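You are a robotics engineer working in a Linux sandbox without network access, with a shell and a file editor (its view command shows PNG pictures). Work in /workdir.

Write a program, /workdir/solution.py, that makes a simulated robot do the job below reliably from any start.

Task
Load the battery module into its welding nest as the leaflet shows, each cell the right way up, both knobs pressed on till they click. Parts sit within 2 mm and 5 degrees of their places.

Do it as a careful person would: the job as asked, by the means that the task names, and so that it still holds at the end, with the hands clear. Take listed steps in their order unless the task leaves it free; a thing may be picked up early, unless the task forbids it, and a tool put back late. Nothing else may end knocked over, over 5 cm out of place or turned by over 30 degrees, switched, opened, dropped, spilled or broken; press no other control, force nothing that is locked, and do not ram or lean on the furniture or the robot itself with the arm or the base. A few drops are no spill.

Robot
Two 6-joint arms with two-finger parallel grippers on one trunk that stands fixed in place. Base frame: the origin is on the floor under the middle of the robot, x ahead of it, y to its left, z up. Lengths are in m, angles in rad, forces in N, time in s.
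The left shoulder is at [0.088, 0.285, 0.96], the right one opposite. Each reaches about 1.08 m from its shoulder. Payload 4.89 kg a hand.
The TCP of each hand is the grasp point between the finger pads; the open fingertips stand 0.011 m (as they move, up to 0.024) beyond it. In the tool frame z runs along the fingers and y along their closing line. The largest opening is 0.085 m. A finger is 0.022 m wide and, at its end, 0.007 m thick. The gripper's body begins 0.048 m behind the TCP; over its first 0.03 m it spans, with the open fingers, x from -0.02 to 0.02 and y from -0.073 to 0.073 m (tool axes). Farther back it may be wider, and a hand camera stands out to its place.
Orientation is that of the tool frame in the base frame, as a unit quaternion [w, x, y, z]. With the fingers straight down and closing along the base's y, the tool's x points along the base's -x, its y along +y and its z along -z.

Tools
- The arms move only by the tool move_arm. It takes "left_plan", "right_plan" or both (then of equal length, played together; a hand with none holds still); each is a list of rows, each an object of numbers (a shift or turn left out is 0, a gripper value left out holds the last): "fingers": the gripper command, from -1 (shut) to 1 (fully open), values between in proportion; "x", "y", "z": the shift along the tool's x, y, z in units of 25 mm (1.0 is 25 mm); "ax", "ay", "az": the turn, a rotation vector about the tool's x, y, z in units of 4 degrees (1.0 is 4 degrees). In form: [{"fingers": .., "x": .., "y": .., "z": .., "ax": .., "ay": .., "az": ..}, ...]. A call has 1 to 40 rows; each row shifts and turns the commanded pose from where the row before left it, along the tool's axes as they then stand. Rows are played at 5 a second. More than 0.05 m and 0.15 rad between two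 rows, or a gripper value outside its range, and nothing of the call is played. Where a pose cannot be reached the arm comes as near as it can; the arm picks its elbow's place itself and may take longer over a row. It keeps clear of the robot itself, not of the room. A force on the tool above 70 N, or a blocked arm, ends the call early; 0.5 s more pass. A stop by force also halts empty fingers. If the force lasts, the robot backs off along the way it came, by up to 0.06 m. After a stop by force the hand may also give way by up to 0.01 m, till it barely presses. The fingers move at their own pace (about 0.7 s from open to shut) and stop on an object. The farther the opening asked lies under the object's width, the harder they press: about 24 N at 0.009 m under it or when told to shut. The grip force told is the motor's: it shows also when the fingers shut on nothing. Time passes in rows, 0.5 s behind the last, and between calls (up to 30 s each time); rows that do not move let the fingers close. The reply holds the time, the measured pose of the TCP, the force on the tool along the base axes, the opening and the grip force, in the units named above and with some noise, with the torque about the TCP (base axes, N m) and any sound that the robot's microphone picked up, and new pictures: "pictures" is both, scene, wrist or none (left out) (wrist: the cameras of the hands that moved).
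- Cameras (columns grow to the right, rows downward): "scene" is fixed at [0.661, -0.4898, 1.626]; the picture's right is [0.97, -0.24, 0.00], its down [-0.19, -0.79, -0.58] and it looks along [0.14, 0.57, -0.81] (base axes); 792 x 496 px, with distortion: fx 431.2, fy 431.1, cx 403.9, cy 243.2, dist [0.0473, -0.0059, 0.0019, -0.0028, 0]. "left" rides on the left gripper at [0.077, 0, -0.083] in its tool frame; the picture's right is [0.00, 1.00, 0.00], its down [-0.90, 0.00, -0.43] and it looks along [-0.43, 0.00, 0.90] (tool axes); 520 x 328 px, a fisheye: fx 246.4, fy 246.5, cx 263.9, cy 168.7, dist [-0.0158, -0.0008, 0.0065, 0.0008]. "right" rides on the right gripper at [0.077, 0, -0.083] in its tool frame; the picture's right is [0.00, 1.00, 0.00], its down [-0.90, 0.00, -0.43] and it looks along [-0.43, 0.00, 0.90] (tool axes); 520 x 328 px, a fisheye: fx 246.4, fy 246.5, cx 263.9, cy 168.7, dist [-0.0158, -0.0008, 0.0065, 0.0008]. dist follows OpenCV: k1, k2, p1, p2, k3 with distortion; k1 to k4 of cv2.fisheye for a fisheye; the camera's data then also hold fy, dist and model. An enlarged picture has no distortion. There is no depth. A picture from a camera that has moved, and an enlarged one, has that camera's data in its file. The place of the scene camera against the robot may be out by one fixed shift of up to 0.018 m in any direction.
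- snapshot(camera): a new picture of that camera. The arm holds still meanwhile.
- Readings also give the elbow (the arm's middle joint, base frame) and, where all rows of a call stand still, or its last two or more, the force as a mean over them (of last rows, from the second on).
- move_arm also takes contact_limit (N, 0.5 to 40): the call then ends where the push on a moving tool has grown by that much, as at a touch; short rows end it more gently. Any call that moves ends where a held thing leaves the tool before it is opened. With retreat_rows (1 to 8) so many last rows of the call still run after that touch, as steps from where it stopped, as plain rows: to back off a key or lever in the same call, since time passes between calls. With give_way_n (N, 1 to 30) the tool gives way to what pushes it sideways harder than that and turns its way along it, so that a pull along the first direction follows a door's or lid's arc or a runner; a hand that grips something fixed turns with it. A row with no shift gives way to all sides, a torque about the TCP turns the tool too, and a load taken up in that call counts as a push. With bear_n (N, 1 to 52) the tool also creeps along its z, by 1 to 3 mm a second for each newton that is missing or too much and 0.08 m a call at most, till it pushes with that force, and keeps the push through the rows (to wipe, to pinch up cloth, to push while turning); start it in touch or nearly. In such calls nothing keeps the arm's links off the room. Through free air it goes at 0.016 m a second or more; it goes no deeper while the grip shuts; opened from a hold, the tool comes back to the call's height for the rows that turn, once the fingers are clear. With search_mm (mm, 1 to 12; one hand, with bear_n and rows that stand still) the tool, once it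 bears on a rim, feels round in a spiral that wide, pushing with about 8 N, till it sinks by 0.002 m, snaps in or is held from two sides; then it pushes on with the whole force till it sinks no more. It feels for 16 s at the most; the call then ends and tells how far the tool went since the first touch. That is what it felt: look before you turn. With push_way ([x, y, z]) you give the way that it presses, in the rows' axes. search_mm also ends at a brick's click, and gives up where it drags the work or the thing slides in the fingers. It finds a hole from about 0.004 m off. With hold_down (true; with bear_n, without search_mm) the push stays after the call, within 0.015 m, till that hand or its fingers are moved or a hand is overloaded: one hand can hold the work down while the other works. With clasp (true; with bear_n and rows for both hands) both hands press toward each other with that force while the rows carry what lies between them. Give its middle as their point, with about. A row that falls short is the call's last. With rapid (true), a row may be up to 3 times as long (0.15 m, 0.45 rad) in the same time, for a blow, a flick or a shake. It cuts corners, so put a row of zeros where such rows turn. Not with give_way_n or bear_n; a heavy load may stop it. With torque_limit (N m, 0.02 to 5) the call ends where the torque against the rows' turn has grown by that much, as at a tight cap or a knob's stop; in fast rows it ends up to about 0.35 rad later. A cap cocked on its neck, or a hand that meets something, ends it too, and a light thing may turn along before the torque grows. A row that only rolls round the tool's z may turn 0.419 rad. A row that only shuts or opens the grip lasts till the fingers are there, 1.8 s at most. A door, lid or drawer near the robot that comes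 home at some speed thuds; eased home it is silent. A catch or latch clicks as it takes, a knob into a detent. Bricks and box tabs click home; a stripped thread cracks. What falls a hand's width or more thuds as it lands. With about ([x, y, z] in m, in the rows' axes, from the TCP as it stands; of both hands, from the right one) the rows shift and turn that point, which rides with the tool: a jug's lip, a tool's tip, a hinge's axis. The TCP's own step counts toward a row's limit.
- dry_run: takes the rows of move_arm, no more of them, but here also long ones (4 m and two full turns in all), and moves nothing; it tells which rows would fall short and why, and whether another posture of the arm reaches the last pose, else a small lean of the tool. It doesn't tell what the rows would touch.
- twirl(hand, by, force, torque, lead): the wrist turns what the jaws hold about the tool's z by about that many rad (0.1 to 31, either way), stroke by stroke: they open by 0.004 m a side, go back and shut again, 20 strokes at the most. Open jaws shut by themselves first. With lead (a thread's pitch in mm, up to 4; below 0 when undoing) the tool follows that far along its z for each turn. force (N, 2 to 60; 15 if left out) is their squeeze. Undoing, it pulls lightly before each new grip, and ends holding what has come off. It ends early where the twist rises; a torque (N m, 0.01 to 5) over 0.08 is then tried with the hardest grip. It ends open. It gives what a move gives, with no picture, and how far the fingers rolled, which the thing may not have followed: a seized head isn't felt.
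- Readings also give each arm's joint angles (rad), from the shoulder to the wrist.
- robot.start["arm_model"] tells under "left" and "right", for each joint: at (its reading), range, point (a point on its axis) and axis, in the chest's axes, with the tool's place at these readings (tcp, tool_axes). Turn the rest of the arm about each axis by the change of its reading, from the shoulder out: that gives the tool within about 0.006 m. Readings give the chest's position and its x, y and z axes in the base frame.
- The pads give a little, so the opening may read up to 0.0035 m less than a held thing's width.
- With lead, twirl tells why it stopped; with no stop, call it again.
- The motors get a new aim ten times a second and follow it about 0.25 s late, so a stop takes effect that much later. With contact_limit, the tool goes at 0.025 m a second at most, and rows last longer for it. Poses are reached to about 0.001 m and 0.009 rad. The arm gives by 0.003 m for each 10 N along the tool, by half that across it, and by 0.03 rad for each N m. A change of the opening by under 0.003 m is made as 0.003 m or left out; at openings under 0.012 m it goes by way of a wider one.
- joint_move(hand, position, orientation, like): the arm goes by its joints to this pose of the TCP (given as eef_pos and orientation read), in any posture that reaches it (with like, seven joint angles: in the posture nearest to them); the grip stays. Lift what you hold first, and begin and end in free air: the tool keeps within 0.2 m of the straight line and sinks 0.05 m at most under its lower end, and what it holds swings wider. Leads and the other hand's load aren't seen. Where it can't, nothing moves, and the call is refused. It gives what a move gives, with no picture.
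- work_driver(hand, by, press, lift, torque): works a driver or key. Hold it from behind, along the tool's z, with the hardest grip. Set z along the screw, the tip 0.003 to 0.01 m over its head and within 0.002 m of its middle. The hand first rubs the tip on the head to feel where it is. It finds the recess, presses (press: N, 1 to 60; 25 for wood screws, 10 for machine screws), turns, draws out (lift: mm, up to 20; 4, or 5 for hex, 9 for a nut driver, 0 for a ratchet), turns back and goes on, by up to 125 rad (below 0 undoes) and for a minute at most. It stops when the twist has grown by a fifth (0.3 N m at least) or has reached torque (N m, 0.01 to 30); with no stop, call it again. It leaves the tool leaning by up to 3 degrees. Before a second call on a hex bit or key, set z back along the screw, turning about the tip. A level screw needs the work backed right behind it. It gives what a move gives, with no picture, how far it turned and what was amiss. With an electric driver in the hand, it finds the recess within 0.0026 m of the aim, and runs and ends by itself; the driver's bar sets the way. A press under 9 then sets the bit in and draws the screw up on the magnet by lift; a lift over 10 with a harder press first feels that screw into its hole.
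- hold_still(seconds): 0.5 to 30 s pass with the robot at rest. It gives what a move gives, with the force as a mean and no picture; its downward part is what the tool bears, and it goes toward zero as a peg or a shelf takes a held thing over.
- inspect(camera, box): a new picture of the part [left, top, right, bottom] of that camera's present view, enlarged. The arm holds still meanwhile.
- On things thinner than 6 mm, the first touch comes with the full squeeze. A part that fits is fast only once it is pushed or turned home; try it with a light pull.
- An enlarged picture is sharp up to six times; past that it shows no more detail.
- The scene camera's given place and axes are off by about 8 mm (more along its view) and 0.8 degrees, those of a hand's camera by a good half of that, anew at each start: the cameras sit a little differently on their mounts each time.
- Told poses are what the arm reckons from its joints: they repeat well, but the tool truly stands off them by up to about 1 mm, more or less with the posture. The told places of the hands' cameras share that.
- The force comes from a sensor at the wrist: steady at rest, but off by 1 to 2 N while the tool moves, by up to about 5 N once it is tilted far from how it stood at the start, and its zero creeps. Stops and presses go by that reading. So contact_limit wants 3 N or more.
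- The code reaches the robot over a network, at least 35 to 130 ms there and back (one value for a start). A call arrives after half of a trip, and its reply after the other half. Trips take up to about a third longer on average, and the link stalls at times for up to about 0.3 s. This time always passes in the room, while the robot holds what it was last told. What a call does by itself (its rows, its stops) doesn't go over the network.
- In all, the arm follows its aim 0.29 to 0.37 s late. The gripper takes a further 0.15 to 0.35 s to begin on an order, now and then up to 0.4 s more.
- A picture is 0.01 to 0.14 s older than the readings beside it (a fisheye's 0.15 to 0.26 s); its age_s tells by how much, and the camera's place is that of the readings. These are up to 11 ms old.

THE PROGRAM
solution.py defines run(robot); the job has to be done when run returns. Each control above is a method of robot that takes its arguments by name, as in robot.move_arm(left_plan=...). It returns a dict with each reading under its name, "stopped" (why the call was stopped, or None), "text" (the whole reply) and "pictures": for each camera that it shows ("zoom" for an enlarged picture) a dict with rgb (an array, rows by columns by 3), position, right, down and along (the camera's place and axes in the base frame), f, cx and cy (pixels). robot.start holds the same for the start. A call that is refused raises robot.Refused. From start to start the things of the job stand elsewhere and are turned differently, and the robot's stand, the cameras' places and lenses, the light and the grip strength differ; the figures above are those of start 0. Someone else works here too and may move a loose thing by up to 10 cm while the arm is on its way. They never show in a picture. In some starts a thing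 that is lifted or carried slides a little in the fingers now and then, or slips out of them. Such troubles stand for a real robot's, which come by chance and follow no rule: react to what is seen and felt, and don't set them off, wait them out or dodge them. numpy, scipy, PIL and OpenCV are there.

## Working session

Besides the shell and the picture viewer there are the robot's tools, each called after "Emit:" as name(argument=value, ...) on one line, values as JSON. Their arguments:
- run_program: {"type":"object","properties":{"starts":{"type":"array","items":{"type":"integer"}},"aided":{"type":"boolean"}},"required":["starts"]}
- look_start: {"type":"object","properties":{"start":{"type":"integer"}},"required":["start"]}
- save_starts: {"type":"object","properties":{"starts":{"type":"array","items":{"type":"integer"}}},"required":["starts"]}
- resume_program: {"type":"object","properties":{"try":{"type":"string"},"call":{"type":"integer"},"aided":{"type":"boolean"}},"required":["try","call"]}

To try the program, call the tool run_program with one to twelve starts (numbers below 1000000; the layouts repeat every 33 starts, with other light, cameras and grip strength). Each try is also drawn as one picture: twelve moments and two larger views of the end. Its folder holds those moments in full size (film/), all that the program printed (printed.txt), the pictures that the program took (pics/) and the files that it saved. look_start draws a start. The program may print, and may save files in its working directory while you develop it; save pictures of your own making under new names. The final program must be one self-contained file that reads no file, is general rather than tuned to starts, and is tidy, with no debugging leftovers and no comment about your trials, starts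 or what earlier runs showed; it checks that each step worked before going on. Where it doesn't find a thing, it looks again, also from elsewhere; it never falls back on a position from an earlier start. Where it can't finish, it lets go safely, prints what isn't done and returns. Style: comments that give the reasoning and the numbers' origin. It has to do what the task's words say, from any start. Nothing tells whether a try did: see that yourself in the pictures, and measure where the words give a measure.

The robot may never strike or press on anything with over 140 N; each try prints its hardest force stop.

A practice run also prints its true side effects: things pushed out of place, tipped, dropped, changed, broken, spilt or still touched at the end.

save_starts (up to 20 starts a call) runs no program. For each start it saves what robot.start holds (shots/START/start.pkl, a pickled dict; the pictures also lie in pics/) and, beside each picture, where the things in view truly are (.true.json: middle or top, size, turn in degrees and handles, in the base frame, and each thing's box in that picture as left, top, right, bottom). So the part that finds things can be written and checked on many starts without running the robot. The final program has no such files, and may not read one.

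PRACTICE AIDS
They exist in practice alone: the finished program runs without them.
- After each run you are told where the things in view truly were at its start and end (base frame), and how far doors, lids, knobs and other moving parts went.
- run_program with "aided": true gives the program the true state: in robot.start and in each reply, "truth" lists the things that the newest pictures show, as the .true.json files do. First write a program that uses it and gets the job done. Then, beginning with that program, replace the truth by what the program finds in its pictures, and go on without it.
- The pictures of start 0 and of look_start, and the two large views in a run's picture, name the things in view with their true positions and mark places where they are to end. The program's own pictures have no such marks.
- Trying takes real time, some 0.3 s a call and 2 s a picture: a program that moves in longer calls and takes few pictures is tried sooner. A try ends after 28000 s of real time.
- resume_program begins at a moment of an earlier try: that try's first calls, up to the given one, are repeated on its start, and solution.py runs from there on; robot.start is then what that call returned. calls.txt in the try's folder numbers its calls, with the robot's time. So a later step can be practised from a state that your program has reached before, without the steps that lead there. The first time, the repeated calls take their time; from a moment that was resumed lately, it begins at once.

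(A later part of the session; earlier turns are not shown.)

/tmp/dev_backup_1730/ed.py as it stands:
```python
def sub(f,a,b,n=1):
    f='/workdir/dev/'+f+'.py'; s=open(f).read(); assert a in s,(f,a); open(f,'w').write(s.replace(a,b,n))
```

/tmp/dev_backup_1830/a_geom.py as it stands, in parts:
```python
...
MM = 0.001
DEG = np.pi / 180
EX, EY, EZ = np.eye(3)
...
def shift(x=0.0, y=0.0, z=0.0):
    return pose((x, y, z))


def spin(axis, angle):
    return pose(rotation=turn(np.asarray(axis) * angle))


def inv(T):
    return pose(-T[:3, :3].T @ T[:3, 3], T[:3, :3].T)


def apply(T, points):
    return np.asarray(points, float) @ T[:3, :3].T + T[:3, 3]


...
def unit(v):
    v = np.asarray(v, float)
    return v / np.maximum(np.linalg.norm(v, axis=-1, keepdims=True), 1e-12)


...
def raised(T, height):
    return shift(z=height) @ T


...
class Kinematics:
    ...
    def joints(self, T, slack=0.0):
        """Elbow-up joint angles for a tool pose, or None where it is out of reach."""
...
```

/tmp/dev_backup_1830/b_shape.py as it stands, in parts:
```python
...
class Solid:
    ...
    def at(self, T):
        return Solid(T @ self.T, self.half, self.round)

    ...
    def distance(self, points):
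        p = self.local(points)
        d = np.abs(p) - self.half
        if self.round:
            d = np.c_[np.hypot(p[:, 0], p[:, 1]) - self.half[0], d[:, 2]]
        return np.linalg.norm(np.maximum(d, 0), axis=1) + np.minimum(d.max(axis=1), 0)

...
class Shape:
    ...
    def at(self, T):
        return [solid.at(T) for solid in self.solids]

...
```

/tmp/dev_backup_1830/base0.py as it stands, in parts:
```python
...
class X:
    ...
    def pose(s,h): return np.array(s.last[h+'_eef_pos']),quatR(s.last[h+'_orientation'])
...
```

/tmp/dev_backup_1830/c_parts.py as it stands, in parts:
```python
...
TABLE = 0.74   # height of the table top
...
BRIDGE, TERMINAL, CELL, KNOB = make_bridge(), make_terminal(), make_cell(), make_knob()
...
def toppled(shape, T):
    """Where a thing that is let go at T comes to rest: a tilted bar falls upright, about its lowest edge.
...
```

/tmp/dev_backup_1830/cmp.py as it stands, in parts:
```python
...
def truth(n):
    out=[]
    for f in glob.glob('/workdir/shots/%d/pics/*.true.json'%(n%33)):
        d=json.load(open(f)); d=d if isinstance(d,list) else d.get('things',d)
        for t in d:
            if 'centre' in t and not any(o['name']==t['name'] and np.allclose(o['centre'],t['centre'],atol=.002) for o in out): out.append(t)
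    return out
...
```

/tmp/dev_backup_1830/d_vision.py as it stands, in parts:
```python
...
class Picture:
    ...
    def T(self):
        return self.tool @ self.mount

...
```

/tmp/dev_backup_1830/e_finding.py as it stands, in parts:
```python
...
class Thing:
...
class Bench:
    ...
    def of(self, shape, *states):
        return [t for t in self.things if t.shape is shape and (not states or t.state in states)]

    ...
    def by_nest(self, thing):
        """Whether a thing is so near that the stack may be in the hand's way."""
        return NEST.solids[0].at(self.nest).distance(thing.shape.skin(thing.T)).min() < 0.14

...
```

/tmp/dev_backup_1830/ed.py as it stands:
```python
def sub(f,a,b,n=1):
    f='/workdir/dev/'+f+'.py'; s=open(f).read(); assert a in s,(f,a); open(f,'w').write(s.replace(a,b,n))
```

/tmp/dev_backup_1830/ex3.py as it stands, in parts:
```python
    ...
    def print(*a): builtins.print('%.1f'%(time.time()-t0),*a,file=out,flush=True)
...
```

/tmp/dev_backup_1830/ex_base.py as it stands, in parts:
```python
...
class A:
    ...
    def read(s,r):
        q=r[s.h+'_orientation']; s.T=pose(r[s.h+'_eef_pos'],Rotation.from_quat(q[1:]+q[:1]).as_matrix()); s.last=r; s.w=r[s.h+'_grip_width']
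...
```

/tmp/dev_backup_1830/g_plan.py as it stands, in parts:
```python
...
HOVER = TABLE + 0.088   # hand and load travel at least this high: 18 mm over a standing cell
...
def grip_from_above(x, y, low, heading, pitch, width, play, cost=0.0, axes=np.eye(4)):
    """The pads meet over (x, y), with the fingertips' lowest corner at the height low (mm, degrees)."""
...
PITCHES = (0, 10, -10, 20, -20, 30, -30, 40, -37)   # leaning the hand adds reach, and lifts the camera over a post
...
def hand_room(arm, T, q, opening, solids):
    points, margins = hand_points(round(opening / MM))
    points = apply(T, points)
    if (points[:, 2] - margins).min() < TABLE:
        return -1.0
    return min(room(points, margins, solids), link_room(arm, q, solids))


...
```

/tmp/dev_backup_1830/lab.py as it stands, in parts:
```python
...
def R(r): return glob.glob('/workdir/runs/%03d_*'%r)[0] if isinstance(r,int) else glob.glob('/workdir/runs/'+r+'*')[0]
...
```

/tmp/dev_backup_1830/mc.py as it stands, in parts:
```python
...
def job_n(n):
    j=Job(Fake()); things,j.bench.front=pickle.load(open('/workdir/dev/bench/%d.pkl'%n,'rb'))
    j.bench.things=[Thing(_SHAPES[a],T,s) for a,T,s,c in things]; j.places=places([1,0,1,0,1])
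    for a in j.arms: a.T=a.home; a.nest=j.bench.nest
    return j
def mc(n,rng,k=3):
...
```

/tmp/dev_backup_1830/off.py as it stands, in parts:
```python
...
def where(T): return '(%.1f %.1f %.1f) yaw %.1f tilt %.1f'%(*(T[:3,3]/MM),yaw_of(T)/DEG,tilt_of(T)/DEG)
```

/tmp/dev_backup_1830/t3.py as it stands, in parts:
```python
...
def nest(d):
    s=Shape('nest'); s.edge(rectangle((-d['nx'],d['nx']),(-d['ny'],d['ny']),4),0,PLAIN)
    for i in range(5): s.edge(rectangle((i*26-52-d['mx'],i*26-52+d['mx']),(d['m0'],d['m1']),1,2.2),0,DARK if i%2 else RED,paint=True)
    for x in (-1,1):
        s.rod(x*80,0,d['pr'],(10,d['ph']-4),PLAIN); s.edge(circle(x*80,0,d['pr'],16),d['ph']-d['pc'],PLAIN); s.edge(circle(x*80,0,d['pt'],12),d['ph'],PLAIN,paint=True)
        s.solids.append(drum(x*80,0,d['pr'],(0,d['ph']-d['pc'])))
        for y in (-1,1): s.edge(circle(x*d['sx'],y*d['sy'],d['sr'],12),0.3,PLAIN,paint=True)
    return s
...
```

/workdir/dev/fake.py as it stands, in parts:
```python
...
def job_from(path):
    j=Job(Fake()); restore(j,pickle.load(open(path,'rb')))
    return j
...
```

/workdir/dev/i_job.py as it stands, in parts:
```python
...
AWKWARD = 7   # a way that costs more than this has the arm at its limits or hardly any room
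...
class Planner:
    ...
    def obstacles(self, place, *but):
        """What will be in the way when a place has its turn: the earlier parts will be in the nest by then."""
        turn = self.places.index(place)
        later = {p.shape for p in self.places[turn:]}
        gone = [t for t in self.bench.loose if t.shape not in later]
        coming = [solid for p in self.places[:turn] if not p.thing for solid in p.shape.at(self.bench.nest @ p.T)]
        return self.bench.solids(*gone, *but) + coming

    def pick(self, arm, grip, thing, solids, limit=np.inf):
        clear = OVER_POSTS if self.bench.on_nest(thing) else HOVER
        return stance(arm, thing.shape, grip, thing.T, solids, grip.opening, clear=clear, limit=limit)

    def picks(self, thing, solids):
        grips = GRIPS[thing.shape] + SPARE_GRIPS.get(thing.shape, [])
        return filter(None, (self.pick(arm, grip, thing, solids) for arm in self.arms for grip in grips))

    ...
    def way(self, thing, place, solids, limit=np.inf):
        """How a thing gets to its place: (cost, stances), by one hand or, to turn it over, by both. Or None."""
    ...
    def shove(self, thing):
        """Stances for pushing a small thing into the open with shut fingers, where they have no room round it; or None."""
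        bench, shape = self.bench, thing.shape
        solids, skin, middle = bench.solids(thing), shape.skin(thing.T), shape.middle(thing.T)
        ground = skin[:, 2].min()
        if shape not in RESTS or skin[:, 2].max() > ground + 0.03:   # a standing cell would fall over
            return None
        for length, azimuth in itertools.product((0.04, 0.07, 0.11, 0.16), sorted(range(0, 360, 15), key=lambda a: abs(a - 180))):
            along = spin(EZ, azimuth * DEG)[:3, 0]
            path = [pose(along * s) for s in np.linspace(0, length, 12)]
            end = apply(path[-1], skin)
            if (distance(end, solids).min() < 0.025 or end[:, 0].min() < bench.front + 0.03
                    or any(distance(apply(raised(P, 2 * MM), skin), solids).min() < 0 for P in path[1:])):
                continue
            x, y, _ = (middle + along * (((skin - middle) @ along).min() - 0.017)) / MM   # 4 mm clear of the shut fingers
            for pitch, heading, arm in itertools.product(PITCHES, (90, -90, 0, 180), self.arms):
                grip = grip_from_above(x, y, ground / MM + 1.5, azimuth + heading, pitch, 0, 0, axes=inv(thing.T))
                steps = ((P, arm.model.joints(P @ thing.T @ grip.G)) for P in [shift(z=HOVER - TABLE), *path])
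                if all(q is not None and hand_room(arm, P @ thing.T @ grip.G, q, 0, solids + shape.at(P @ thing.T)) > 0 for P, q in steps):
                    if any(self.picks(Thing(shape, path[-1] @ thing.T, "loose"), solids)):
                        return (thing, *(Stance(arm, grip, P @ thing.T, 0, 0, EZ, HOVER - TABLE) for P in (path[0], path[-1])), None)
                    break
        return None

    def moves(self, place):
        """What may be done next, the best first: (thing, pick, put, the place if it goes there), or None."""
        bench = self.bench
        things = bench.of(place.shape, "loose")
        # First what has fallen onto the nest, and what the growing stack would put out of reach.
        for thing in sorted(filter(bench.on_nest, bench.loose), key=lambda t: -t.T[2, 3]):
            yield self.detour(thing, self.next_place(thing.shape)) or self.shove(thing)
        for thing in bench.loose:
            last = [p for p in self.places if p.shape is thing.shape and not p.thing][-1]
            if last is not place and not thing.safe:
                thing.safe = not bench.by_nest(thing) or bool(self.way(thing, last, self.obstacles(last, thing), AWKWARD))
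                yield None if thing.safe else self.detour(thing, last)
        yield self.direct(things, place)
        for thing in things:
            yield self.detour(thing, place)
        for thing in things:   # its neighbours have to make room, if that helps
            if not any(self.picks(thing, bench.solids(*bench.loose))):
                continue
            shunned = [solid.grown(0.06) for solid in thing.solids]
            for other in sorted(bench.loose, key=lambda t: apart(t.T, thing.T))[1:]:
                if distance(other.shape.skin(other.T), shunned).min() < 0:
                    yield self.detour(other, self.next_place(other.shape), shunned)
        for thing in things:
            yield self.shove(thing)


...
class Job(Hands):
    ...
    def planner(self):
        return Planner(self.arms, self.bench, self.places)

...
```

```bash
cd /workdir; grep -v "^ *[0-9]* c[0-9]* t[0-9]*    " runs/026_start70/log.txt | cut -c1-230; cat /tmp/mc2.out
```

```text
   0 c388 t0 === checkpoint terminal bus bar
   7 c391 t816 fit side terminal bus bar score 0.87 merit 0.87 n 75 moved [2.3 0.1 7.3 | -0.51 -153.40 -0.22] err [1.2 0.2 0.6 | 0.87 0.90 1.36] (752.0 -22.6 747.3) yaw -115.6 tilt 153.4 pics [391]
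   7 c391 t816 certainty inf
   7 c391 t816 === checkpoint terminal bus bar
  11 c391 t816 shove (752.0 -22.6 747.3) yaw -115.6 tilt 153.4 to (732.0 12.0 747.3) yaw -115.6 tilt 153.4 left
  43 c414 t868 found welding mask (728.4 311.5 740.0) yaw -63.3 tilt 0.2 score 0.91 merit 0.91 sure inf
  44 c414 t868 found bridge bus bar (921.3 -98.0 740.0) yaw 27.0 tilt 0.0 score 1.00 merit 1.00 sure 0.17
  44 c414 t868 found bridge bus bar (722.7 112.0 739.9) yaw 47.9 tilt 0.0 score 0.99 merit 0.99 sure 0.24
  45 c414 t868 found terminal bus bar (733.3 -2.5 740.0) yaw -102.0 tilt 0.0 score 0.79 merit 0.79 sure 0.04
  46 c414 t868 found knob (664.1 -240.3 740.0) yaw -0.0 tilt 0.0 score 0.88 merit 0.88 sure 0.33
  46 c414 t868 found knob (738.2 -96.4 740.0) yaw 0.0 tilt 0.0 score 0.60 merit 0.60 sure 0.40
  46 c414 t868 === checkpoint terminal bus bar
  54 c417 t880 fit side terminal bus bar score 0.87 merit 0.87 n 75 moved [-1.8 1.8 7.2 | 174.73 -0.25 40.99] err [1.2 0.2 0.6 | 0.91 0.94 1.38] (735.4 -1.1 747.1) yaw -102.1 tilt 153.6 pics [417]
  54 c417 t880 certainty inf
  54 c417 t880 === checkpoint terminal bus bar
  55 c417 t880 fetch terminal bus bar (735.4 -1.1 747.1) yaw -102.1 tilt 153.6 right G(18 0 -7) pitch 55 heading 77 open 60 gap 0.0 cost 0.45+0.63
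  59 c419 t888 fit sight terminal bus bar score 1.00 merit 1.00 n 73 moved [-0.0 0.4 0.8 | 0.27 2.20 0.02] err [0.7 0.2 0.9 | 1.57 1.24 1.14] (734.9 -1.3 746.4) yaw -102.1 tilt 151.4 pics [419]
  64 c422 t898 set down (716.0 -50.7 749.0) yaw -90.1 tilt 55.0 right G(18 0 -7) pitch -44 heading -90 open 60 gap 6.0 cost 0.45+1.33
  70 c424 t905 loose load [-0.5 0.0 -0.3 | -0.11 0.51 0.14] 1.00 firm 1.00
  70 c424 t905 fit load terminal bus bar score 1.00 merit 0.87 n 55 moved [-0.5 0.0 -0.1 | -0.05 -0.06 0.06] err [0.2 0.2 0.2 | 0.45 0.48 0.44] (715.6 -49.9 836.8) yaw -89.9 tilt 55.1 pics [424]
  76 c428 t915 fit sight terminal bus bar score 1.00 merit 1.00 n 66 moved [-2.6 0.8 -0.0 | 0.01 -0.07 0.19] err [0.6 0.2 0.5 | 0.29 0.29 0.74] (716.8 -52.8 740.0) yaw -89.9 tilt 0.1 pics [428]
  76 c428 t915 === checkpoint terminal bus bar
  78 c430 t917 fit side terminal bus bar score 1.00 merit 1.00 n 66 moved [0.3 -0.1 -0.0 | 0.01 -0.08 -0.01] err [0.5 0.2 0.6 | 0.29 0.29 0.57] (716.7 -53.1 740.0) yaw -89.9 tilt 0.1 pics [430]
  78 c430 t917 certainty 0.35714287
  78 c430 t917 === checkpoint terminal bus bar
  78 c430 t917 fetch terminal bus bar (716.7 -53.1 740.0) yaw -89.9 tilt 0.1 right G(7 0 28) pitch 0 heading -90 open 36 gap 0.0 cost 0.50+0.15
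  79 c432 t919 fit sight terminal bus bar score 1.00 merit 1.00 n 66 moved [0.1 0.0 0.0 | 0.01 -0.06 -0.02] err [0.3 0.2 0.6 | 0.30 0.29 0.53] (716.7 -53.2 740.0) yaw -89.9 tilt 0.2 pics [432]
  84 c435 t928 put terminal bus bar right G(7 0 28) pitch -0 heading -90 open 36 gap 1.5 cost 0.00+0.91
  86 c437 t930 fit stack stack score 0.76 merit 0.38 n 233 moved [-0.0 0.2 0.0 | 0.01 -0.00 0.02] err [0.2 0.2 0.3 | 0.05 0.05 0.14] (835.3 -89.9 755.5) yaw -90.1 tilt 0.0 pics [437]
  89 c439 t932 fit stack stack score 0.90 merit 0.36 n 155 moved [-0.0 0.0 -0.1 | 0.00 0.00 0.01] err [0.2 0.2 0.3 | 0.05 0.05 0.18] (835.1 -89.8 755.4) yaw -90.1 tilt 0.0 pics [439]
  91 c441 t937 bar height 1.6 [ 0.2   0.2  -0.1  -0.01  0.02 -0.01]
  91 c441 t937 bar height 1.6 [ 0.2   0.2  -0.1  -0.01  0.02 -0.01]
  93 c444 t939 fit seated terminal bus bar score 1.00 merit 0.87 n 43 moved [0.6 0.2 -0.5 | 0.27 0.50 0.03] err [0.5 0.2 0.9 | 1.07 0.69 0.73] (835.1 -142.4 828.9) yaw -90.1 tilt 0.6 pics [444]
  93 c444 t939 === checkpoint left bridge bus bar
  94 c444 t939 fetch bridge bus bar (722.7 112.0 739.9) yaw 47.9 tilt 0.0 right G(-0 3 29) pitch -10 heading -42 open 18 gap 0.0 cost 0.16+0.17
  96 c446 t943 fit sight bridge bus bar score 1.00 merit 1.00 n 97 moved [1.1 -1.5 -0.3 | -0.07 0.11 -0.08] err [0.1 0.3 0.5 | 0.28 0.27 0.26] (724.6 111.8 739.7) yaw 47.9 tilt 0.1 pics [446]
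 100 c449 t952 put left bridge bus bar right G(-0 5 30) pitch -10 heading 180 open 18 gap 1.5 cost 0.00+0.53
 106 c451 t958 fit stack stack score 0.88 merit 0.59 n 457 moved [0.1 -0.1 -0.1 | 0.01 0.00 0.03] err [0.1 0.1 0.2 | 0.05 0.05 0.09] (835.0 -90.0 755.4) yaw -90.1 tilt 0.0 pics [451]
 108 c453 t960 fit stack stack score 0.87 merit 0.53 n 414 moved [0.1 -0.1 -0.3 | 0.00 -0.00 0.09] err [0.1 0.1 0.2 | 0.05 0.05 0.10] (835.0 -90.0 755.1) yaw -90.0 tilt 0.0 pics [453]
 111 c455 t964 bar height 1.5 [-0.5   0.1  -0.1  -0.01 -0.05  0.  ]
 111 c455 t964 bar height 1.5 [-0.5   0.1  -0.1  -0.01 -0.05  0.  ]
 113 c458 t967 fit seated bridge bus bar score 1.00 merit 0.93 n 79 moved [0.1 -0.1 0.2 | -0.12 0.14 0.07] err [0.1 0.4 0.6 | 0.65 0.76 0.39] (834.9 -51.1 829.4) yaw -89.9 tilt 0.2 pics [458]
 113 c458 t967 === checkpoint middle bridge bus bar
 113 c458 t967 fetch bridge bus bar (920.6 -97.7 739.9) yaw 27.3 tilt 0.0 right G(-3 0 28) pitch 10 heading 27 open 56 gap 0.0 cost 2.16+3.20
 116 c460 t972 fit sight bridge bus bar score 0.99 merit 0.99 n 94 moved [0.1 -0.2 -0.2 | 0.00 0.05 -0.07] err [0.2 0.1 0.5 | 0.29 0.27 0.28] (920.9 -97.9 739.8) yaw 27.2 tilt 0.1 pics [460]
 116 c460 t972 === checkpoint middle bridge bus bar
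 117 c460 t972 IMPASSE no way was found to bring the bridge bus bar to its place
3 bridge 153 NO WAY 3s (912.8 -78.3 752.7) yaw -62.6 tilt 153.0 nest (-11.7 78.5 -2.3) yaw 26.9 tilt 153.0
33 bridge 153 NO WAY 6s (934.3 37.3 752.7) yaw -160.1 tilt 153.0 nest (22.4 98.7 -2.3) yaw -69.9 tilt 153.1
33 bridge 180 NO WAY 5s (937.8 30.2 752.0) yaw -61.0 tilt 180.0 nest (29.5 102.2 -3.0) yaw 29.3 tilt 179.9
37 bridge 153 NO WAY 3s (925.4 -89.3 752.7) yaw -169.3 tilt 153.0 nest (-1.1 90.7 -2.0) yaw -79.4 tilt 153.0
37 bridge 180 NO WAY 2s (940.8 -84.5 752.0) yaw 136.0 tilt 180.0 nest (-5.9 106.1 -2.7) yaw -134.0 tilt 180.0
39 termin -152 NO WAY 6s (992.6 7.9 747.2) yaw -88.1 tilt 152.0 nest (-147.9 157.8 -8.0) yaw 1.8 tilt 152.0
```

```bash
cd /workdir; cat /tmp/mc2.out; export OPENBLAS_NUM_THREADS=1; cat > /tmp/q.py <<'EOF'
exec(open('/workdir/dev/lab.py').read())
j=job_from(R(26)+'/meta/0460.state')
for t in j.bench.things:
    if t.state!='placed': print(t.shape.name,t.state,where(t.T))
thing=j.bench.of(BRIDGE,'loose')[0]; b=j.bench
solids, skin, middle = b.solids(thing), thing.shape.skin(thing.T), thing.shape.middle(thing.T)
for length in (0.04,0.07,0.11,0.16):
  for az in range(0,360,15):
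    along = spin(EZ, az * DEG)[:3, 0]
    path = [pose(along * s) for s in np.linspace(0, length, 12)]
    end = apply(path[-1], skin)
    free=not any(distance(apply(raised(P, 2 * MM), skin), solids).min() < 0 for P in path[1:])
    if not free: continue
    x, y, _ = (middle + along * (((skin - middle) @ along).min() - 0.017)) / MM
    ok=[]
    t=time.time()
    for pitch, heading, arm in itertools.product(PITCHES, range(0,360,30), j.arms):
        grip = grip_from_above(x, y, TABLE / MM + 1.5, az + heading, pitch, 0, 0, axes=inv(thing.T))
        steps = ((P, arm.model.joints(P @ thing.T @ grip.G)) for P in [*path,shift(z=HOVER - TABLE)])
        if all(q is not None and hand_room(arm, P @ thing.T @ grip.G, q, 0, solids + BRIDGE.at(P @ thing.T)) > 0 for P, q in steps): ok.append((pitch,heading,arm.name[0]))
    t1=time.time()
    pk=next(j.planner.picks(Thing(BRIDGE,path[-1]@thing.T,'loose'),solids),None) if ok else None
    print(length,az,'%.0f'%(distance(end, solids).min()/MM),len(ok),ok[:3],pk and round(pk.cost,1),'%.1f %.1f'%(t1-t,time.time()-t1))
EOF
python3 /tmp/q.py
```

```text
3 bridge 153 NO WAY 3s (912.8 -78.3 752.7) yaw -62.6 tilt 153.0 nest (-11.7 78.5 -2.3) yaw 26.9 tilt 153.0
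33 bridge 153 NO WAY 6s (934.3 37.3 752.7) yaw -160.1 tilt 153.0 nest (22.4 98.7 -2.3) yaw -69.9 tilt 153.1
33 bridge 180 NO WAY 5s (937.8 30.2 752.0) yaw -61.0 tilt 180.0 nest (29.5 102.2 -3.0) yaw 29.3 tilt 179.9
37 bridge 153 NO WAY 3s (925.4 -89.3 752.7) yaw -169.3 tilt 153.0 nest (-1.1 90.7 -2.0) yaw -79.4 tilt 153.0
37 bridge 180 NO WAY 2s (940.8 -84.5 752.0) yaw 136.0 tilt 180.0 nest (-5.9 106.1 -2.7) yaw -134.0 tilt 180.0
39 termin -152 NO WAY 6s (992.6 7.9 747.2) yaw -88.1 tilt 152.0 nest (-147.9 157.8 -8.0) yaw 1.8 tilt 152.0
nest fixed (835.1 -89.9 755.5) yaw -90.1 tilt 0.0
leaflet fixed (995.0 34.8 741.4) yaw -93.5 tilt 60.6
cell tray fixed (854.5 185.5 739.5) yaw -90.0 tilt 0.0
rails fixed (829.8 -359.9 739.7) yaw 0.0 tilt 0.0
welding mask loose (728.4 311.5 740.0) yaw -63.3 tilt 0.0
bridge bus bar loose (920.9 -97.9 739.8) yaw 27.2 tilt 0.1
knob loose (663.6 -239.9 740.0) yaw -0.0 tilt 0.0
knob loose (738.5 -95.5 740.1) yaw 0.0 tilt 0.0
0.04 30 0 0 [] None 0.5 0.0
0.04 45 7 0 [] None 0.4 0.0
0.04 60 15 0 [] None 0.4 0.0
0.04 75 16 0 [] None 0.5 0.0
0.04 90 5 1 [(10, 240, 'r')] 3.3 0.5 0.0
0.04 270 6 0 [] None 0.3 0.0
0.04 285 16 0 [] None 0.3 0.0
0.04 300 11 0 [] None 0.4 0.0
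0.04 315 3 0 [] None 0.4 0.0
0.07 60 2 0 [] None 0.4 0.0
0.07 75 19 0 [] None 0.4 0.0
0.07 90 5 0 [] None 0.4 0.0
0.07 270 6 0 [] None 0.3 0.0
0.07 285 11 0 [] None 0.3 0.0
0.11 75 11 0 [] None 0.4 0.0
0.11 90 6 0 [] None 0.4 0.0
0.11 270 6 0 [] None 0.3 0.0
0.11 285 19 0 [] None 0.3 0.0
0.16 75 1 0 [] None 0.4 0.0
0.16 270 19 0 [] None 0.3 0.0
0.16 285 24 0 [] None 0.3 0.0
```

```bash
cd /workdir; cat /tmp/mc2.out; ls dev/bench; export OPENBLAS_NUM_THREADS=1; python3 - <<'EOF'
exec(open('dev/ed.py').read())
sub('i_job','''                thing.safe = not bench.by_nest(thing) or bool(self.way(thing, last, self.obstacles(last, thing), AWKWARD))
''','''                nearer = Thing(thing.shape, pose(4 * MM * unit((bench.nest - thing.T)[:3, 3] * (1, 1, 0))) @ thing.T, "loose")
                thing.safe = not bench.by_nest(thing) or all(self.way(t, last, self.obstacles(last, thing), AWKWARD) for t in (thing, nearer))
''')
sub('i_job','''        # First what has fallen onto the nest, and what the growing stack would put out of reach.
''','''        # First what has fallen onto the nest, and what the growing stack would put out of reach if it lay 4 mm nearer.
''')
sub('i_job','''distance(end, solids).min() < 0.025 or''','''distance(end, solids).min() < 6 * MM or''')
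sub('i_job','''itertools.product(PITCHES, (90, -90, 0, 180), self.arms)''','''itertools.product(PITCHES, (90, -90, 0, 180, 45, -45, 135, -135), self.arms)''')
sub('i_job','''for P in [shift(z=HOVER - TABLE), *path])''','''for P in [*path, shift(z=HOVER - TABLE)])''')
sub('i_job','''                    if any(self.picks(Thing(shape, path[-1] @ thing.T, "loose"), solids)):''','''                    if any(pick.cost < 3 for pick in self.picks(Thing(shape, path[-1] @ thing.T, "loose"), solids)):''')
EOF
cat > dev/mc3.py <<'EOF'
# offline: the survey's poses are off by some mm; the close look corrects them. Does the plan hold?
exec(open('/workdir/dev/mc.py').read().split("def mc(")[0])
def run3(n,seed):
    rng=np.random.default_rng(seed); j=job_n(n); truth={}; log=[]; t0=time.time(); worst=0
    for t in j.bench.loose:
        truth[t]=t.T; T=spin(EZ,rng.normal(0,0.7*DEG))@t.T; T[:3,3]=t.T[:3,3]+np.r_[rng.normal(0,1.3*MM,2),0]; t.T=T
    for p in j.places:
        for k in range(12):
            if p.thing: break
            if not j.bench.of(p.shape,'loose'): p.thing=True; break
            m=next(filter(None,j.planner.moves(p)),None)
            if not m: print(n,seed,'NO WAY',p.name,log,flush=True); return
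            thing,a,b,pl=m
            if thing in truth:
                thing.T=truth.pop(thing)
                if a.grip.width and not j.planner.pick(a.arm,a.grip,thing,j.bench.solids(thing)): log.append('regrip '+thing.shape.name[:5]); continue
            if not pl:
                log.append(('detour ' if a.grip.width else 'shove ')+thing.shape.name[:5]+'@'+p.name[:5]); thing.T=toppled(thing.shape,b.T); continue
            c=a.cost+b.cost+a.grip.cost
            if c>5.5: log.append('%s %.1f'%(p.name[:9],c))
            thing.T=j.bench.nest@p.T; thing.state='placed'; p.thing=thing
        else: print(n,seed,'LOOP',p.name,log,flush=True); return
    print(n,seed,'ok',log,'%.0fs'%(time.time()-t0),flush=True)
for n in map(int,sys.argv[1:]): run3(n,n)
EOF
python3 dev/stock.py 022_start66 022_start67 022_start68 022_start70 022_start71 022_start73 022_start74 022_start75 2>&1 | tail -12; ls dev/bench
```

```text
3 bridge 153 NO WAY 3s (912.8 -78.3 752.7) yaw -62.6 tilt 153.0 nest (-11.7 78.5 -2.3) yaw 26.9 tilt 153.0
33 bridge 153 NO WAY 6s (934.3 37.3 752.7) yaw -160.1 tilt 153.0 nest (22.4 98.7 -2.3) yaw -69.9 tilt 153.1
33 bridge 180 NO WAY 5s (937.8 30.2 752.0) yaw -61.0 tilt 180.0 nest (29.5 102.2 -3.0) yaw 29.3 tilt 179.9
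37 bridge 153 NO WAY 3s (925.4 -89.3 752.7) yaw -169.3 tilt 153.0 nest (-1.1 90.7 -2.0) yaw -79.4 tilt 153.0
37 bridge 180 NO WAY 2s (940.8 -84.5 752.0) yaw 136.0 tilt 180.0 nest (-5.9 106.1 -2.7) yaw -134.0 tilt 180.0
39 termin -152 NO WAY 6s (992.6 7.9 747.2) yaw -88.1 tilt 152.0 nest (-147.9 157.8 -8.0) yaw 1.8 tilt 152.0
47 termin 90 NO WAY 9s (920.2 -56.0 751.2) yaw 173.9 tilt 90.0 nest (-33.8 85.6 -3.7) yaw 96.2 tilt 90.1
47 termin -152 NO WAY 7s (909.7 -87.7 747.2) yaw -134.9 tilt 152.0 nest (-2.1 75.2 -7.8) yaw -44.8 tilt 152.1
(13, 90) 14 [0.07 1.14 2.38]
(13, -152) 14 [0.14 1.5  3.02]
(14, 153) 14 [0.21 1.29 2.05]
(14, 180) 14 [0.14 1.07 1.64]
(17, 90) 14 [0.   1.57 2.62]
(17, 180) 14 [0.   2.   5.43]
20.pkl
3.pkl
33.pkl
37.pkl
38.pkl
39.pkl
40.pkl
41.pkl
42.pkl
44.pkl
45.pkl
46.pkl
47.pkl
49.pkl
50.pkl
51.pkl
52.pkl
54.pkl
55.pkl
56.pkl
57.pkl
58.pkl
59.pkl
60.pkl
61.pkl
63.pkl
66.pkl
67.pkl
022_start66 worst 3.0 lower cell frame [] [] 13s
022_start67 worst 1.7 insulating plate [] [] 12s
022_start68 worst 4.2 insulating plate [] [] 11s
022_start70 worst 1.7 bridge bus bar [] [] 13s
022_start71 worst 2.1 bridge bus bar [] [] 12s
022_start73 worst 2.6 lower cell frame [] [] 13s
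022_start74 worst 2.8 lower cell frame [] [] 14s
022_start75 worst 2.5 battery cell [] [] 23s
20.pkl
3.pkl
33.pkl
37.pkl
38.pkl
39.pkl
40.pkl
41.pkl
42.pkl
44.pkl
45.pkl
46.pkl
47.pkl
49.pkl
50.pkl
51.pkl
52.pkl
54.pkl
55.pkl
56.pkl
57.pkl
58.pkl
59.pkl
60.pkl
61.pkl
63.pkl
66.pkl
67.pkl
68.pkl
70.pkl
71.pkl
73.pkl
74.pkl
75.pkl
```

```bash
cd /workdir; export OPENBLAS_NUM_THREADS=1; B=$(ls dev/bench | sed 's/.pkl//' | sort -n); (python3 dev/mc3.py $(echo "$B" | head -17) > /tmp/mc3a.out 2>&1 &); python3 dev/mc3.py $(echo "$B" | tail -17) > /tmp/mc3b.out 2>&1; sleep 20; cat /tmp/mc3a.out /tmp/mc3b.out
```

```text
3 3 ok [] 24s
20 20 ok [] 24s
33 33 ok ['detour bridg@insul'] 40s
37 37 ok ['detour bridg@insul', 'detour lower@lower'] 27s
38 38 ok [] 33s
39 39 ok ['detour termi@cell '] 28s
40 40 ok [] 21s
41 41 ok ['detour lower@lower'] 23s
42 42 ok ['insulatin 5.7'] 28s
44 44 ok [] 24s
45 45 ok ['detour lower@insul'] 40s
46 46 ok ['detour lower@lower'] 23s
47 47 ok ['detour termi@insul'] 25s
49 49 ok ['detour lower@lower'] 27s
50 50 ok ['detour lower@insul', 'detour bridg@insul'] 27s
51 51 NO WAY middle bridge bus bar ['regrip bridg']
52 52 ok ['detour termi@insul'] 27s
54 54 ok [] 22s
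55 55 ok ['detour lower@lower'] 26s
56 56 ok ['detour bridg@insul'] 25s
57 57 ok ['detour bridg@insul'] 23s
58 58 ok ['detour bridg@insul', 'detour lower@lower'] 30s
59 59 ok ['detour termi@insul', 'detour lower@lower'] 29s
60 60 ok ['detour termi@insul', 'detour lower@lower'] 33s
61 61 ok ['detour bridg@insul', 'regrip lower', 'detour lower@lower'] 31s
63 63 ok ['detour lower@insul'] 29s
66 66 NO WAY middle bridge bus bar ['regrip bridg']
67 67 ok ['detour lower@lower'] 30s
68 68 ok ['detour bridg@insul', 'terminal  5.7'] 26s
70 70 ok ['detour bridg@insul', 'detour lower@lower'] 28s
71 71 NO WAY upper cell frame []
73 73 ok [] 23s
74 74 ok ['detour lower@lower'] 26s
75 75 ok [] 26s
```

```bash
cd /workdir; export OPENBLAS_NUM_THREADS=1; cat > /tmp/q.py <<'EOF'
exec(open('/workdir/dev/mc.py').read().split("def mc(")[0])
for n in (51,66,71):
    j=job_n(n); print(n,where(j.bench.nest))
    for t in j.bench.things:
        if t.shape is not CELL: print('   ',t.shape.name,where(t.T),'| rel',where(inv(j.bench.nest)@t.T))
    dry(j,True)
EOF
python3 /tmp/q.py | grep -v "^cell " | cut -c1-250
```

```text
51 (835.0 9.5 755.0) yaw -90.1 tilt 0.0
    nest (835.0 9.5 755.0) yaw -90.1 tilt 0.0 | rel (0.0 0.0 0.0) yaw -0.0 tilt 0.0
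    leaflet (1012.9 76.6 742.9) yaw -94.2 tilt 60.7 | rel (-67.3 177.9 -12.2) yaw -4.1 tilt 60.7
    insulating plate (734.0 -260.3 750.7) yaw -90.1 tilt 0.6 | rel (269.9 -100.7 -4.1) yaw -0.1 tilt 0.6
    upper cell frame (811.7 -258.6 749.3) yaw -91.7 tilt 1.0 | rel (268.2 -22.9 -5.5) yaw -1.7 tilt 1.0
    lower cell frame (927.8 -377.0 747.4) yaw -97.8 tilt 2.8 | rel (386.5 93.3 -7.4) yaw -7.7 tilt 2.8
    welding mask (690.1 388.6 739.9) yaw -156.2 tilt 0.0 | rel (-378.9 -145.3 -15.1) yaw -66.1 tilt 0.0
    cell tray (852.9 283.4 740.0) yaw -90.0 tilt 0.0 | rel (-273.8 17.7 -15.0) yaw 0.1 tilt 0.0
    rails (829.2 -260.0 739.9) yaw 0.1 tilt 0.0 | rel (269.6 -5.5 -15.0) yaw 90.1 tilt 0.0
    bridge bus bar (929.0 -51.7 740.0) yaw 29.6 tilt 0.0 | rel (61.2 94.1 -15.0) yaw 119.7 tilt 0.0
    bridge bus bar (754.7 27.8 740.0) yaw 9.5 tilt 0.0 | rel (-18.1 -80.3 -15.0) yaw 99.6 tilt 0.0
    terminal bus bar (717.6 136.9 740.0) yaw 71.5 tilt 0.0 | rel (-127.2 -117.5 -15.0) yaw 161.6 tilt 0.0
    knob (666.4 -59.8 740.0) yaw -0.0 tilt 0.0 | rel (69.5 -168.5 -14.9) yaw 90.1 tilt 0.0
    knob (649.3 -219.7 740.0) yaw 0.0 tilt 0.0 | rel (229.5 -185.4 -14.8) yaw 90.1 tilt 0.1
DETOUR bridge bus bar at insulating plate: (929.0 -51.7 740.0) yaw 29.6 tilt 0.0 -> (676.0 9.5 740.0) yaw 89.9 tilt 0.0 l G(-0 -9 29) pitch 30 heading -60 open 18 gap 0.0 cost 1.44+1.78 || l heading 180 open 18 gap 0.0 cost 1.44+0.61 8.1s
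insulating pla r G(8 0 22) pitch 10 heading 90 open 68 gap 0.0 cost 0.84+1.30 || r heading 90 open 68 gap 2.0 cost 0.84+2.34 6.1s
lower cell fra r G(8 0 25) pitch 13 heading 82 open 68 gap 0.0 cost 0.24+0.64 || r heading 90 open 68 gap 0.0 cost 0.24+1.00 0.4s
upper cell fra r G(12 0 22) pitch -10 heading -92 open 68 gap 0.0 cost 0.24+0.50 || r heading -90 open 68 gap 0.0 cost 0.24+0.70 0.3s
terminal bus b r G(7 -0 28) pitch 0 heading -108 open 36 gap 0.0 cost 0.50+0.67 || r heading 90 open 36 gap 1.5 cost 0.50+1.63 0.3s
left bridge bu l G(-0 3 29) pitch -10 heading 180 open 18 gap 0.0 cost 0.16+0.43 || l heading 180 open 18 gap 1.5 cost 0.16+0.62 0.2s
middle bridge  r G(3 0 28) pitch -10 heading -170 open 56 gap 0.0 cost 2.16+0.45 || r heading -90 open 56 gap 1.5 cost 2.16+1.15 0.5s
welding mask   l G(12 0 29) pitch -10 heading -156 open 68 gap 0.0 cost 0.24+0.32 || l heading 90 open 68 gap 0.0 cost 0.24+0.53 0.3s
left knob      l G(0 0 35) pitch -0 heading 135 open 34 gap 0.0 cost 0.00+0.35 || l heading 150 open 34 gap 0.0 cost 0.00+0.34 0.2s
right knob     r G(0 0 35) pitch 0 heading -150 open 34 gap 0.0 cost 0.00+0.24 || r heading -150 open 34 gap 0.0 cost 0.00+0.53 0.1s
66 (835.1 59.4 755.0) yaw -90.2 tilt 0.0
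    nest (835.1 59.4 755.0) yaw -90.2 tilt 0.0 | rel (0.0 0.0 0.0) yaw -0.0 tilt 0.0
    leaflet (1033.5 72.2 743.7) yaw -83.8 tilt 60.7 | rel (-13.4 198.3 -11.3) yaw 6.4 tilt 60.7
    insulating plate (710.0 -227.9 751.0) yaw -90.7 tilt 0.3 | rel (287.6 -124.3 -4.0) yaw -0.5 tilt 0.3
    upper cell frame (854.7 -192.5 750.6) yaw -90.7 tilt 0.9 | rel (251.9 20.3 -4.4) yaw -0.6 tilt 0.9
    lower cell frame (1025.2 -215.3 748.0) yaw -22.5 tilt 5.8 | rel (274.2 190.9 -7.0) yaw 67.7 tilt 5.8
    welding mask (716.5 298.1 740.0) yaw -77.6 tilt 0.0 | rel (-238.3 -119.3 -15.1) yaw 12.6 tilt 0.0
    cell tray (856.2 334.8 740.1) yaw -90.3 tilt 0.0 | rel (-275.4 20.2 -15.0) yaw -0.1 tilt 0.0
    rails (829.0 -209.6 740.0) yaw 0.1 tilt 0.0 | rel (269.0 -5.3 -15.0) yaw 90.2 tilt 0.0
    bridge bus bar (926.9 68.9 739.9) yaw 62.7 tilt 0.0 | rel (-9.8 91.7 -15.1) yaw 152.9 tilt 0.0
    bridge bus bar (941.8 155.4 739.9) yaw 132.4 tilt 0.0 | rel (-96.3 106.4 -15.1) yaw -137.4 tilt 0.0
    terminal bus bar (628.4 144.6 740.0) yaw 55.8 tilt 0.0 | rel (-84.6 -207.0 -15.0) yaw 145.9 tilt 0.0
    knob (767.3 50.2 740.0) yaw 0.0 tilt 0.0 | rel (9.4 -67.8 -15.0) yaw 90.2 tilt 0.0
    knob (670.6 -82.4 740.0) yaw -0.0 tilt 0.0 | rel (142.3 -164.2 -15.0) yaw 90.2 tilt 0.0
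DETOUR bridge bus bar at insulating plate: (926.9 68.9 739.9) yaw 62.7 tilt 0.0 -> (716.0 99.4 740.0) yaw 89.8 tilt 0.0 l G(-0 -6 30) pitch 20 heading -27 open 18 gap 0.0 cost 0.64+2.09 || l heading 180 open 18 gap 0.0 cost 0.64+0.38 12.1s
insulating pla r G(25 0 22) pitch 20 heading 89 open 68 gap 0.0 cost 1.97+0.52 || r heading 90 open 68 gap 0.0 cost 1.97+2.33 9.9s
lower cell fra r G(25 0 25) pitch -17 heading 156 open 68 gap 0.0 cost 0.97+2.37 || r heading -90 open 68 gap 0.0 cost 0.97+1.97 1.2s
upper cell fra r G(15 0 23) pitch -20 heading -90 open 68 gap 0.0 cost 0.72+0.55 || r heading -90 open 68 gap 0.0 cost 0.72+0.78 0.7s
terminal bus b l G(4 -0 29) pitch -10 heading -124 open 36 gap 0.0 cost 0.66+0.48 || l heading 90 open 36 gap 1.5 cost 0.66+1.53 0.5s
left bridge bu l G(-0 0 28) pitch 0 heading 180 open 18 gap 0.0 cost 0.00+0.37 || l heading 180 open 18 gap 1.5 cost 0.00+0.59 0.1s
middle bridge  l G(-0 -3 29) pitch 10 heading 42 open 18 gap 0.0 cost 0.16+2.12 || l heading -0 open 18 gap 1.5 cost 0.16+1.60 0.2s
welding mask   l G(10 0 28) pitch 0 heading 102 open 68 gap 0.0 cost 0.08+0.36 || l heading 90 open 68 gap 0.0 cost 0.08+0.48 0.3s
left knob      l G(0 0 35) pitch -0 heading 135 open 34 gap 0.0 cost 0.00+0.37 || l heading 150 open 34 gap 0.0 cost 0.00+0.31 2.2s
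right knob     l G(3 0 36) pitch -10 heading -180 open 34 gap 0.0 cost 0.16+0.43 || l heading 150 open 34 gap 0.0 cost 0.16+0.40 1.2s
71 (835.1 -40.1 754.9) yaw -90.0 tilt 0.0
    nest (835.1 -40.1 754.9) yaw -90.0 tilt 0.0 | rel (0.0 0.0 0.0) yaw 0.0 tilt 0.0
    leaflet (1044.7 -58.4 742.4) yaw -85.1 tilt 60.9 | rel (18.3 209.5 -12.7) yaw 4.9 tilt 60.9
    insulating plate (695.8 -290.1 749.8) yaw -92.8 tilt 0.8 | rel (250.0 -139.3 -5.0) yaw -2.8 tilt 0.8
    upper cell frame (915.5 -169.0 738.6) yaw 51.6 tilt 4.6 | rel (129.0 80.4 -16.3) yaw 141.6 tilt 4.6
    lower cell frame (973.2 -394.6 746.1) yaw -25.2 tilt 6.1 | rel (354.5 138.1 -8.8) yaw 64.8 tilt 6.1
    welding mask (638.5 260.2 740.0) yaw -94.7 tilt 0.0 | rel (-300.3 -196.7 -14.9) yaw -4.7 tilt 0.0
    cell tray (855.0 235.1 740.0) yaw -89.8 tilt 0.0 | rel (-275.2 19.8 -15.0) yaw 0.2 tilt 0.0
    rails (830.1 -309.5 739.8) yaw -0.0 tilt 0.0 | rel (269.4 -5.0 -15.0) yaw 90.0 tilt 0.0
    bridge bus bar (662.7 26.3 739.9) yaw 46.4 tilt 0.0 | rel (-66.4 -172.4 -14.9) yaw 136.4 tilt 0.0
    bridge bus bar (726.8 282.0 740.0) yaw 43.5 tilt 0.0 | rel (-322.1 -108.3 -15.0) yaw 133.5 tilt 0.0
    terminal bus bar (611.8 -110.1 740.0) yaw 92.1 tilt 0.0 | rel (70.1 -223.3 -14.9) yaw -177.9 tilt 0.0
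    knob (770.6 -2.5 739.9) yaw 0.0 tilt 0.1 | rel (-37.6 -64.5 -15.0) yaw 90.0 tilt 0.1
    knob (764.8 -127.6 740.0) yaw -0.0 tilt 0.0 | rel (87.5 -70.3 -14.9) yaw 90.0 tilt 0.0
insulating pla r G(8 0 22) pitch 9 heading -93 open 68 gap 0.0 cost 0.84+0.42 || r heading 90 open 68 gap 2.0 cost 0.84+2.02 18.7s
lower cell fra r G(8 0 25) pitch 8 heading -26 open 68 gap 0.0 cost 0.24+2.50 || r heading 90 open 68 gap 0.0 cost 0.24+0.66 4.1s
upper cell frame NO WAY (915.5 -169.0 738.6) yaw 51.6 tilt 4.6
terminal bus b r G(7 -0 28) pitch -0 heading -88 open 36 gap 0.0 cost 0.50+0.37 || r heading 90 open 36 gap 1.5 cost 0.50+1.31 0.3s
left bridge bu l G(-0 3 29) pitch -10 heading 134 open 18 gap 0.0 cost 0.16+0.32 || l heading 180 open 18 gap 1.5 cost 0.16+0.65 0.1s
middle bridge  r G(-0 3 29) pitch -10 heading -44 open 18 gap 0.0 cost 0.16+0.53 || r heading 180 open 18 gap 1.5 cost 0.16+0.62 0.0s
welding mask   r G(2 0 29) pitch -10 heading -95 open 68 gap 0.0 cost 0.16+0.50 || r heading -90 open 68 gap 0.0 cost 0.16+0.48 0.1s
left knob      l G(3 0 36) pitch -10 heading -180 open 34 gap 0.0 cost 0.16+0.49 || l heading 150 open 34 gap 0.0 cost 0.16+0.36 1.9s
right knob     r G(3 0 36) pitch -10 heading -165 open 34 gap 0.0 cost 0.16+0.37 || r heading -150 open 34 gap 0.0 cost 0.16+0.32 0.5s
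```

```bash
cd /workdir; grep "upper cell frame" runs/022_start71/log.txt | cut -c1-220; cat dev/stock.py; ls runs/022_start71 shots | head -80
```

```text
  44 c28 t41 found upper cell frame (915.5 -168.9 739.6) yaw 51.5 tilt 4.9 score 0.83 merit 0.78 sure 0.09
 591 c278 t645 === checkpoint upper cell frame
 599 c281 t655 fit side upper cell frame score 0.93 merit 0.86 n 282 moved [0.4 1.5 -0.2 | 3.44 -0.14 -0.03] err [0.3 0.2 0.5 | 0.86 0.28 0.11] (914.6 -167.6 739.3) yaw 51.5 tilt 1.5 pics [281]
 599 c281 t655 === checkpoint upper cell frame
 608 c283 t662 fetch upper cell frame (914.6 -167.6 739.3) yaw 51.5 tilt 1.5 right G(-30 -0 24) pitch -0 heading -129 open 68 gap 0.0 cost 1.73+0.35
 616 c285 t667 fit sight upper cell frame score 0.87 merit 0.77 n 242 moved [0.6 0.0 -0.7 | 1.07 -0.04 0.08] err [0.2 0.2 0.4 | 0.89 0.24 0.12] (914.9 -167.2 738.6) yaw 51.5 tilt 0.6 pics [285]
 627 c288 t677 put upper cell frame right G(-29 -0 23) pitch 0 heading 90 open 68 gap 0.0 cost 0.00+1.21
 636 c290 t683 fit load upper cell frame score 0.93 merit 0.61 n 131 moved [-0.7 -0.1 0.9 | 0.02 0.48 0.05] err [0.2 0.2 0.3 | 0.52 0.39 0.16] (834.7 -37.8 878.2) yaw -89.8 tilt 0.5 pics [290]
 643 c296 t692 fit load upper cell frame score 0.92 merit 0.60 n 131 moved [-0.0 -0.0 -0.0 | -0.01 0.03 0.00] err [0.2 0.2 0.3 | 0.52 0.38 0.16] (834.3 -40.4 855.9) yaw -90.3 tilt 0.3 pics [296]
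 656 c301 t703 fit seated upper cell frame score 0.88 merit 0.71 n 198 moved [0.7 -0.1 -1.5 | -0.13 -0.28 0.00] err [0.2 0.2 0.5 | 0.90 0.30 0.15] (834.4 -40.5 815.8) yaw -90.0 tilt 0.3 pics [301]
# offline: take_stock on the saved first survey of runs, compared with the truth
exec(open('/workdir/dev/cmp.py').read().split("for r in sorted")[0])
note=lambda *a:None
def compare(j,n):
    worst=(0,''); bad=[]
    for t in truth(n):
        c=[th for th in j.things if th.shape.name==t['name']]
        if not c: bad.append('MISSING '+t['name']); continue
        mid=lambda th:(lambda s:(s.min(0)+s.max(0))/2)(apply(inv(th.T),th.shape.skin(th.T,1)))
        th=min(c,key=lambda th:np.linalg.norm(apply(th.T,mid(th))-t['centre'])); d=np.linalg.norm(apply(th.T,mid(th))-t['centre'])/MM
        worst=max(worst,(d,t['name']))
        per={'upper cell frame':360,'terminal bus bar':360,'bridge bus bar':180,'battery cell':0,'knob':0}.get(t['name'],180)
        if per:
            e=(yaw_of(th.T)/DEG-t['yaw']+per/2)%per-per/2
            if abs(e)>4 and th.certainty>SURE: bad.append('%s yaw %.0f sure %.2f'%(t['name'],e,th.certainty))
    return 'worst %.1f %s'%worst,bad,[p.shape.name for p in PATTERNS if j.missing(p.shape)]
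if sys.argv[0].endswith('stock.py'):
  for r in sys.argv[1:]:
    n=int(r.split('start')[-1]); t=time.time()
    ps=[pic(r,k) for k in surveys(r)[0]]
    b=Bench(); b.take_stock(ps); print(r,*compare(b,n),'%.0fs'%(time.time()-t),flush=True)
    pickle.dump(([(t.shape.name,t.T,t.state,t.certainty) for t in b.things],b.front),open('/workdir/dev/bench/%d.pkl'%n,'wb'))
runs/022_start71:
calls.txt
film
film.png
fits
log.txt
meta
pics
printed.txt
solution.py

shots:
0
1
10
11
12
13
14
15
16
17
18
19
2
20
21
22
23
24
25
26
27
28
29
3
30
31
32
4
5
6
7
8
9
```

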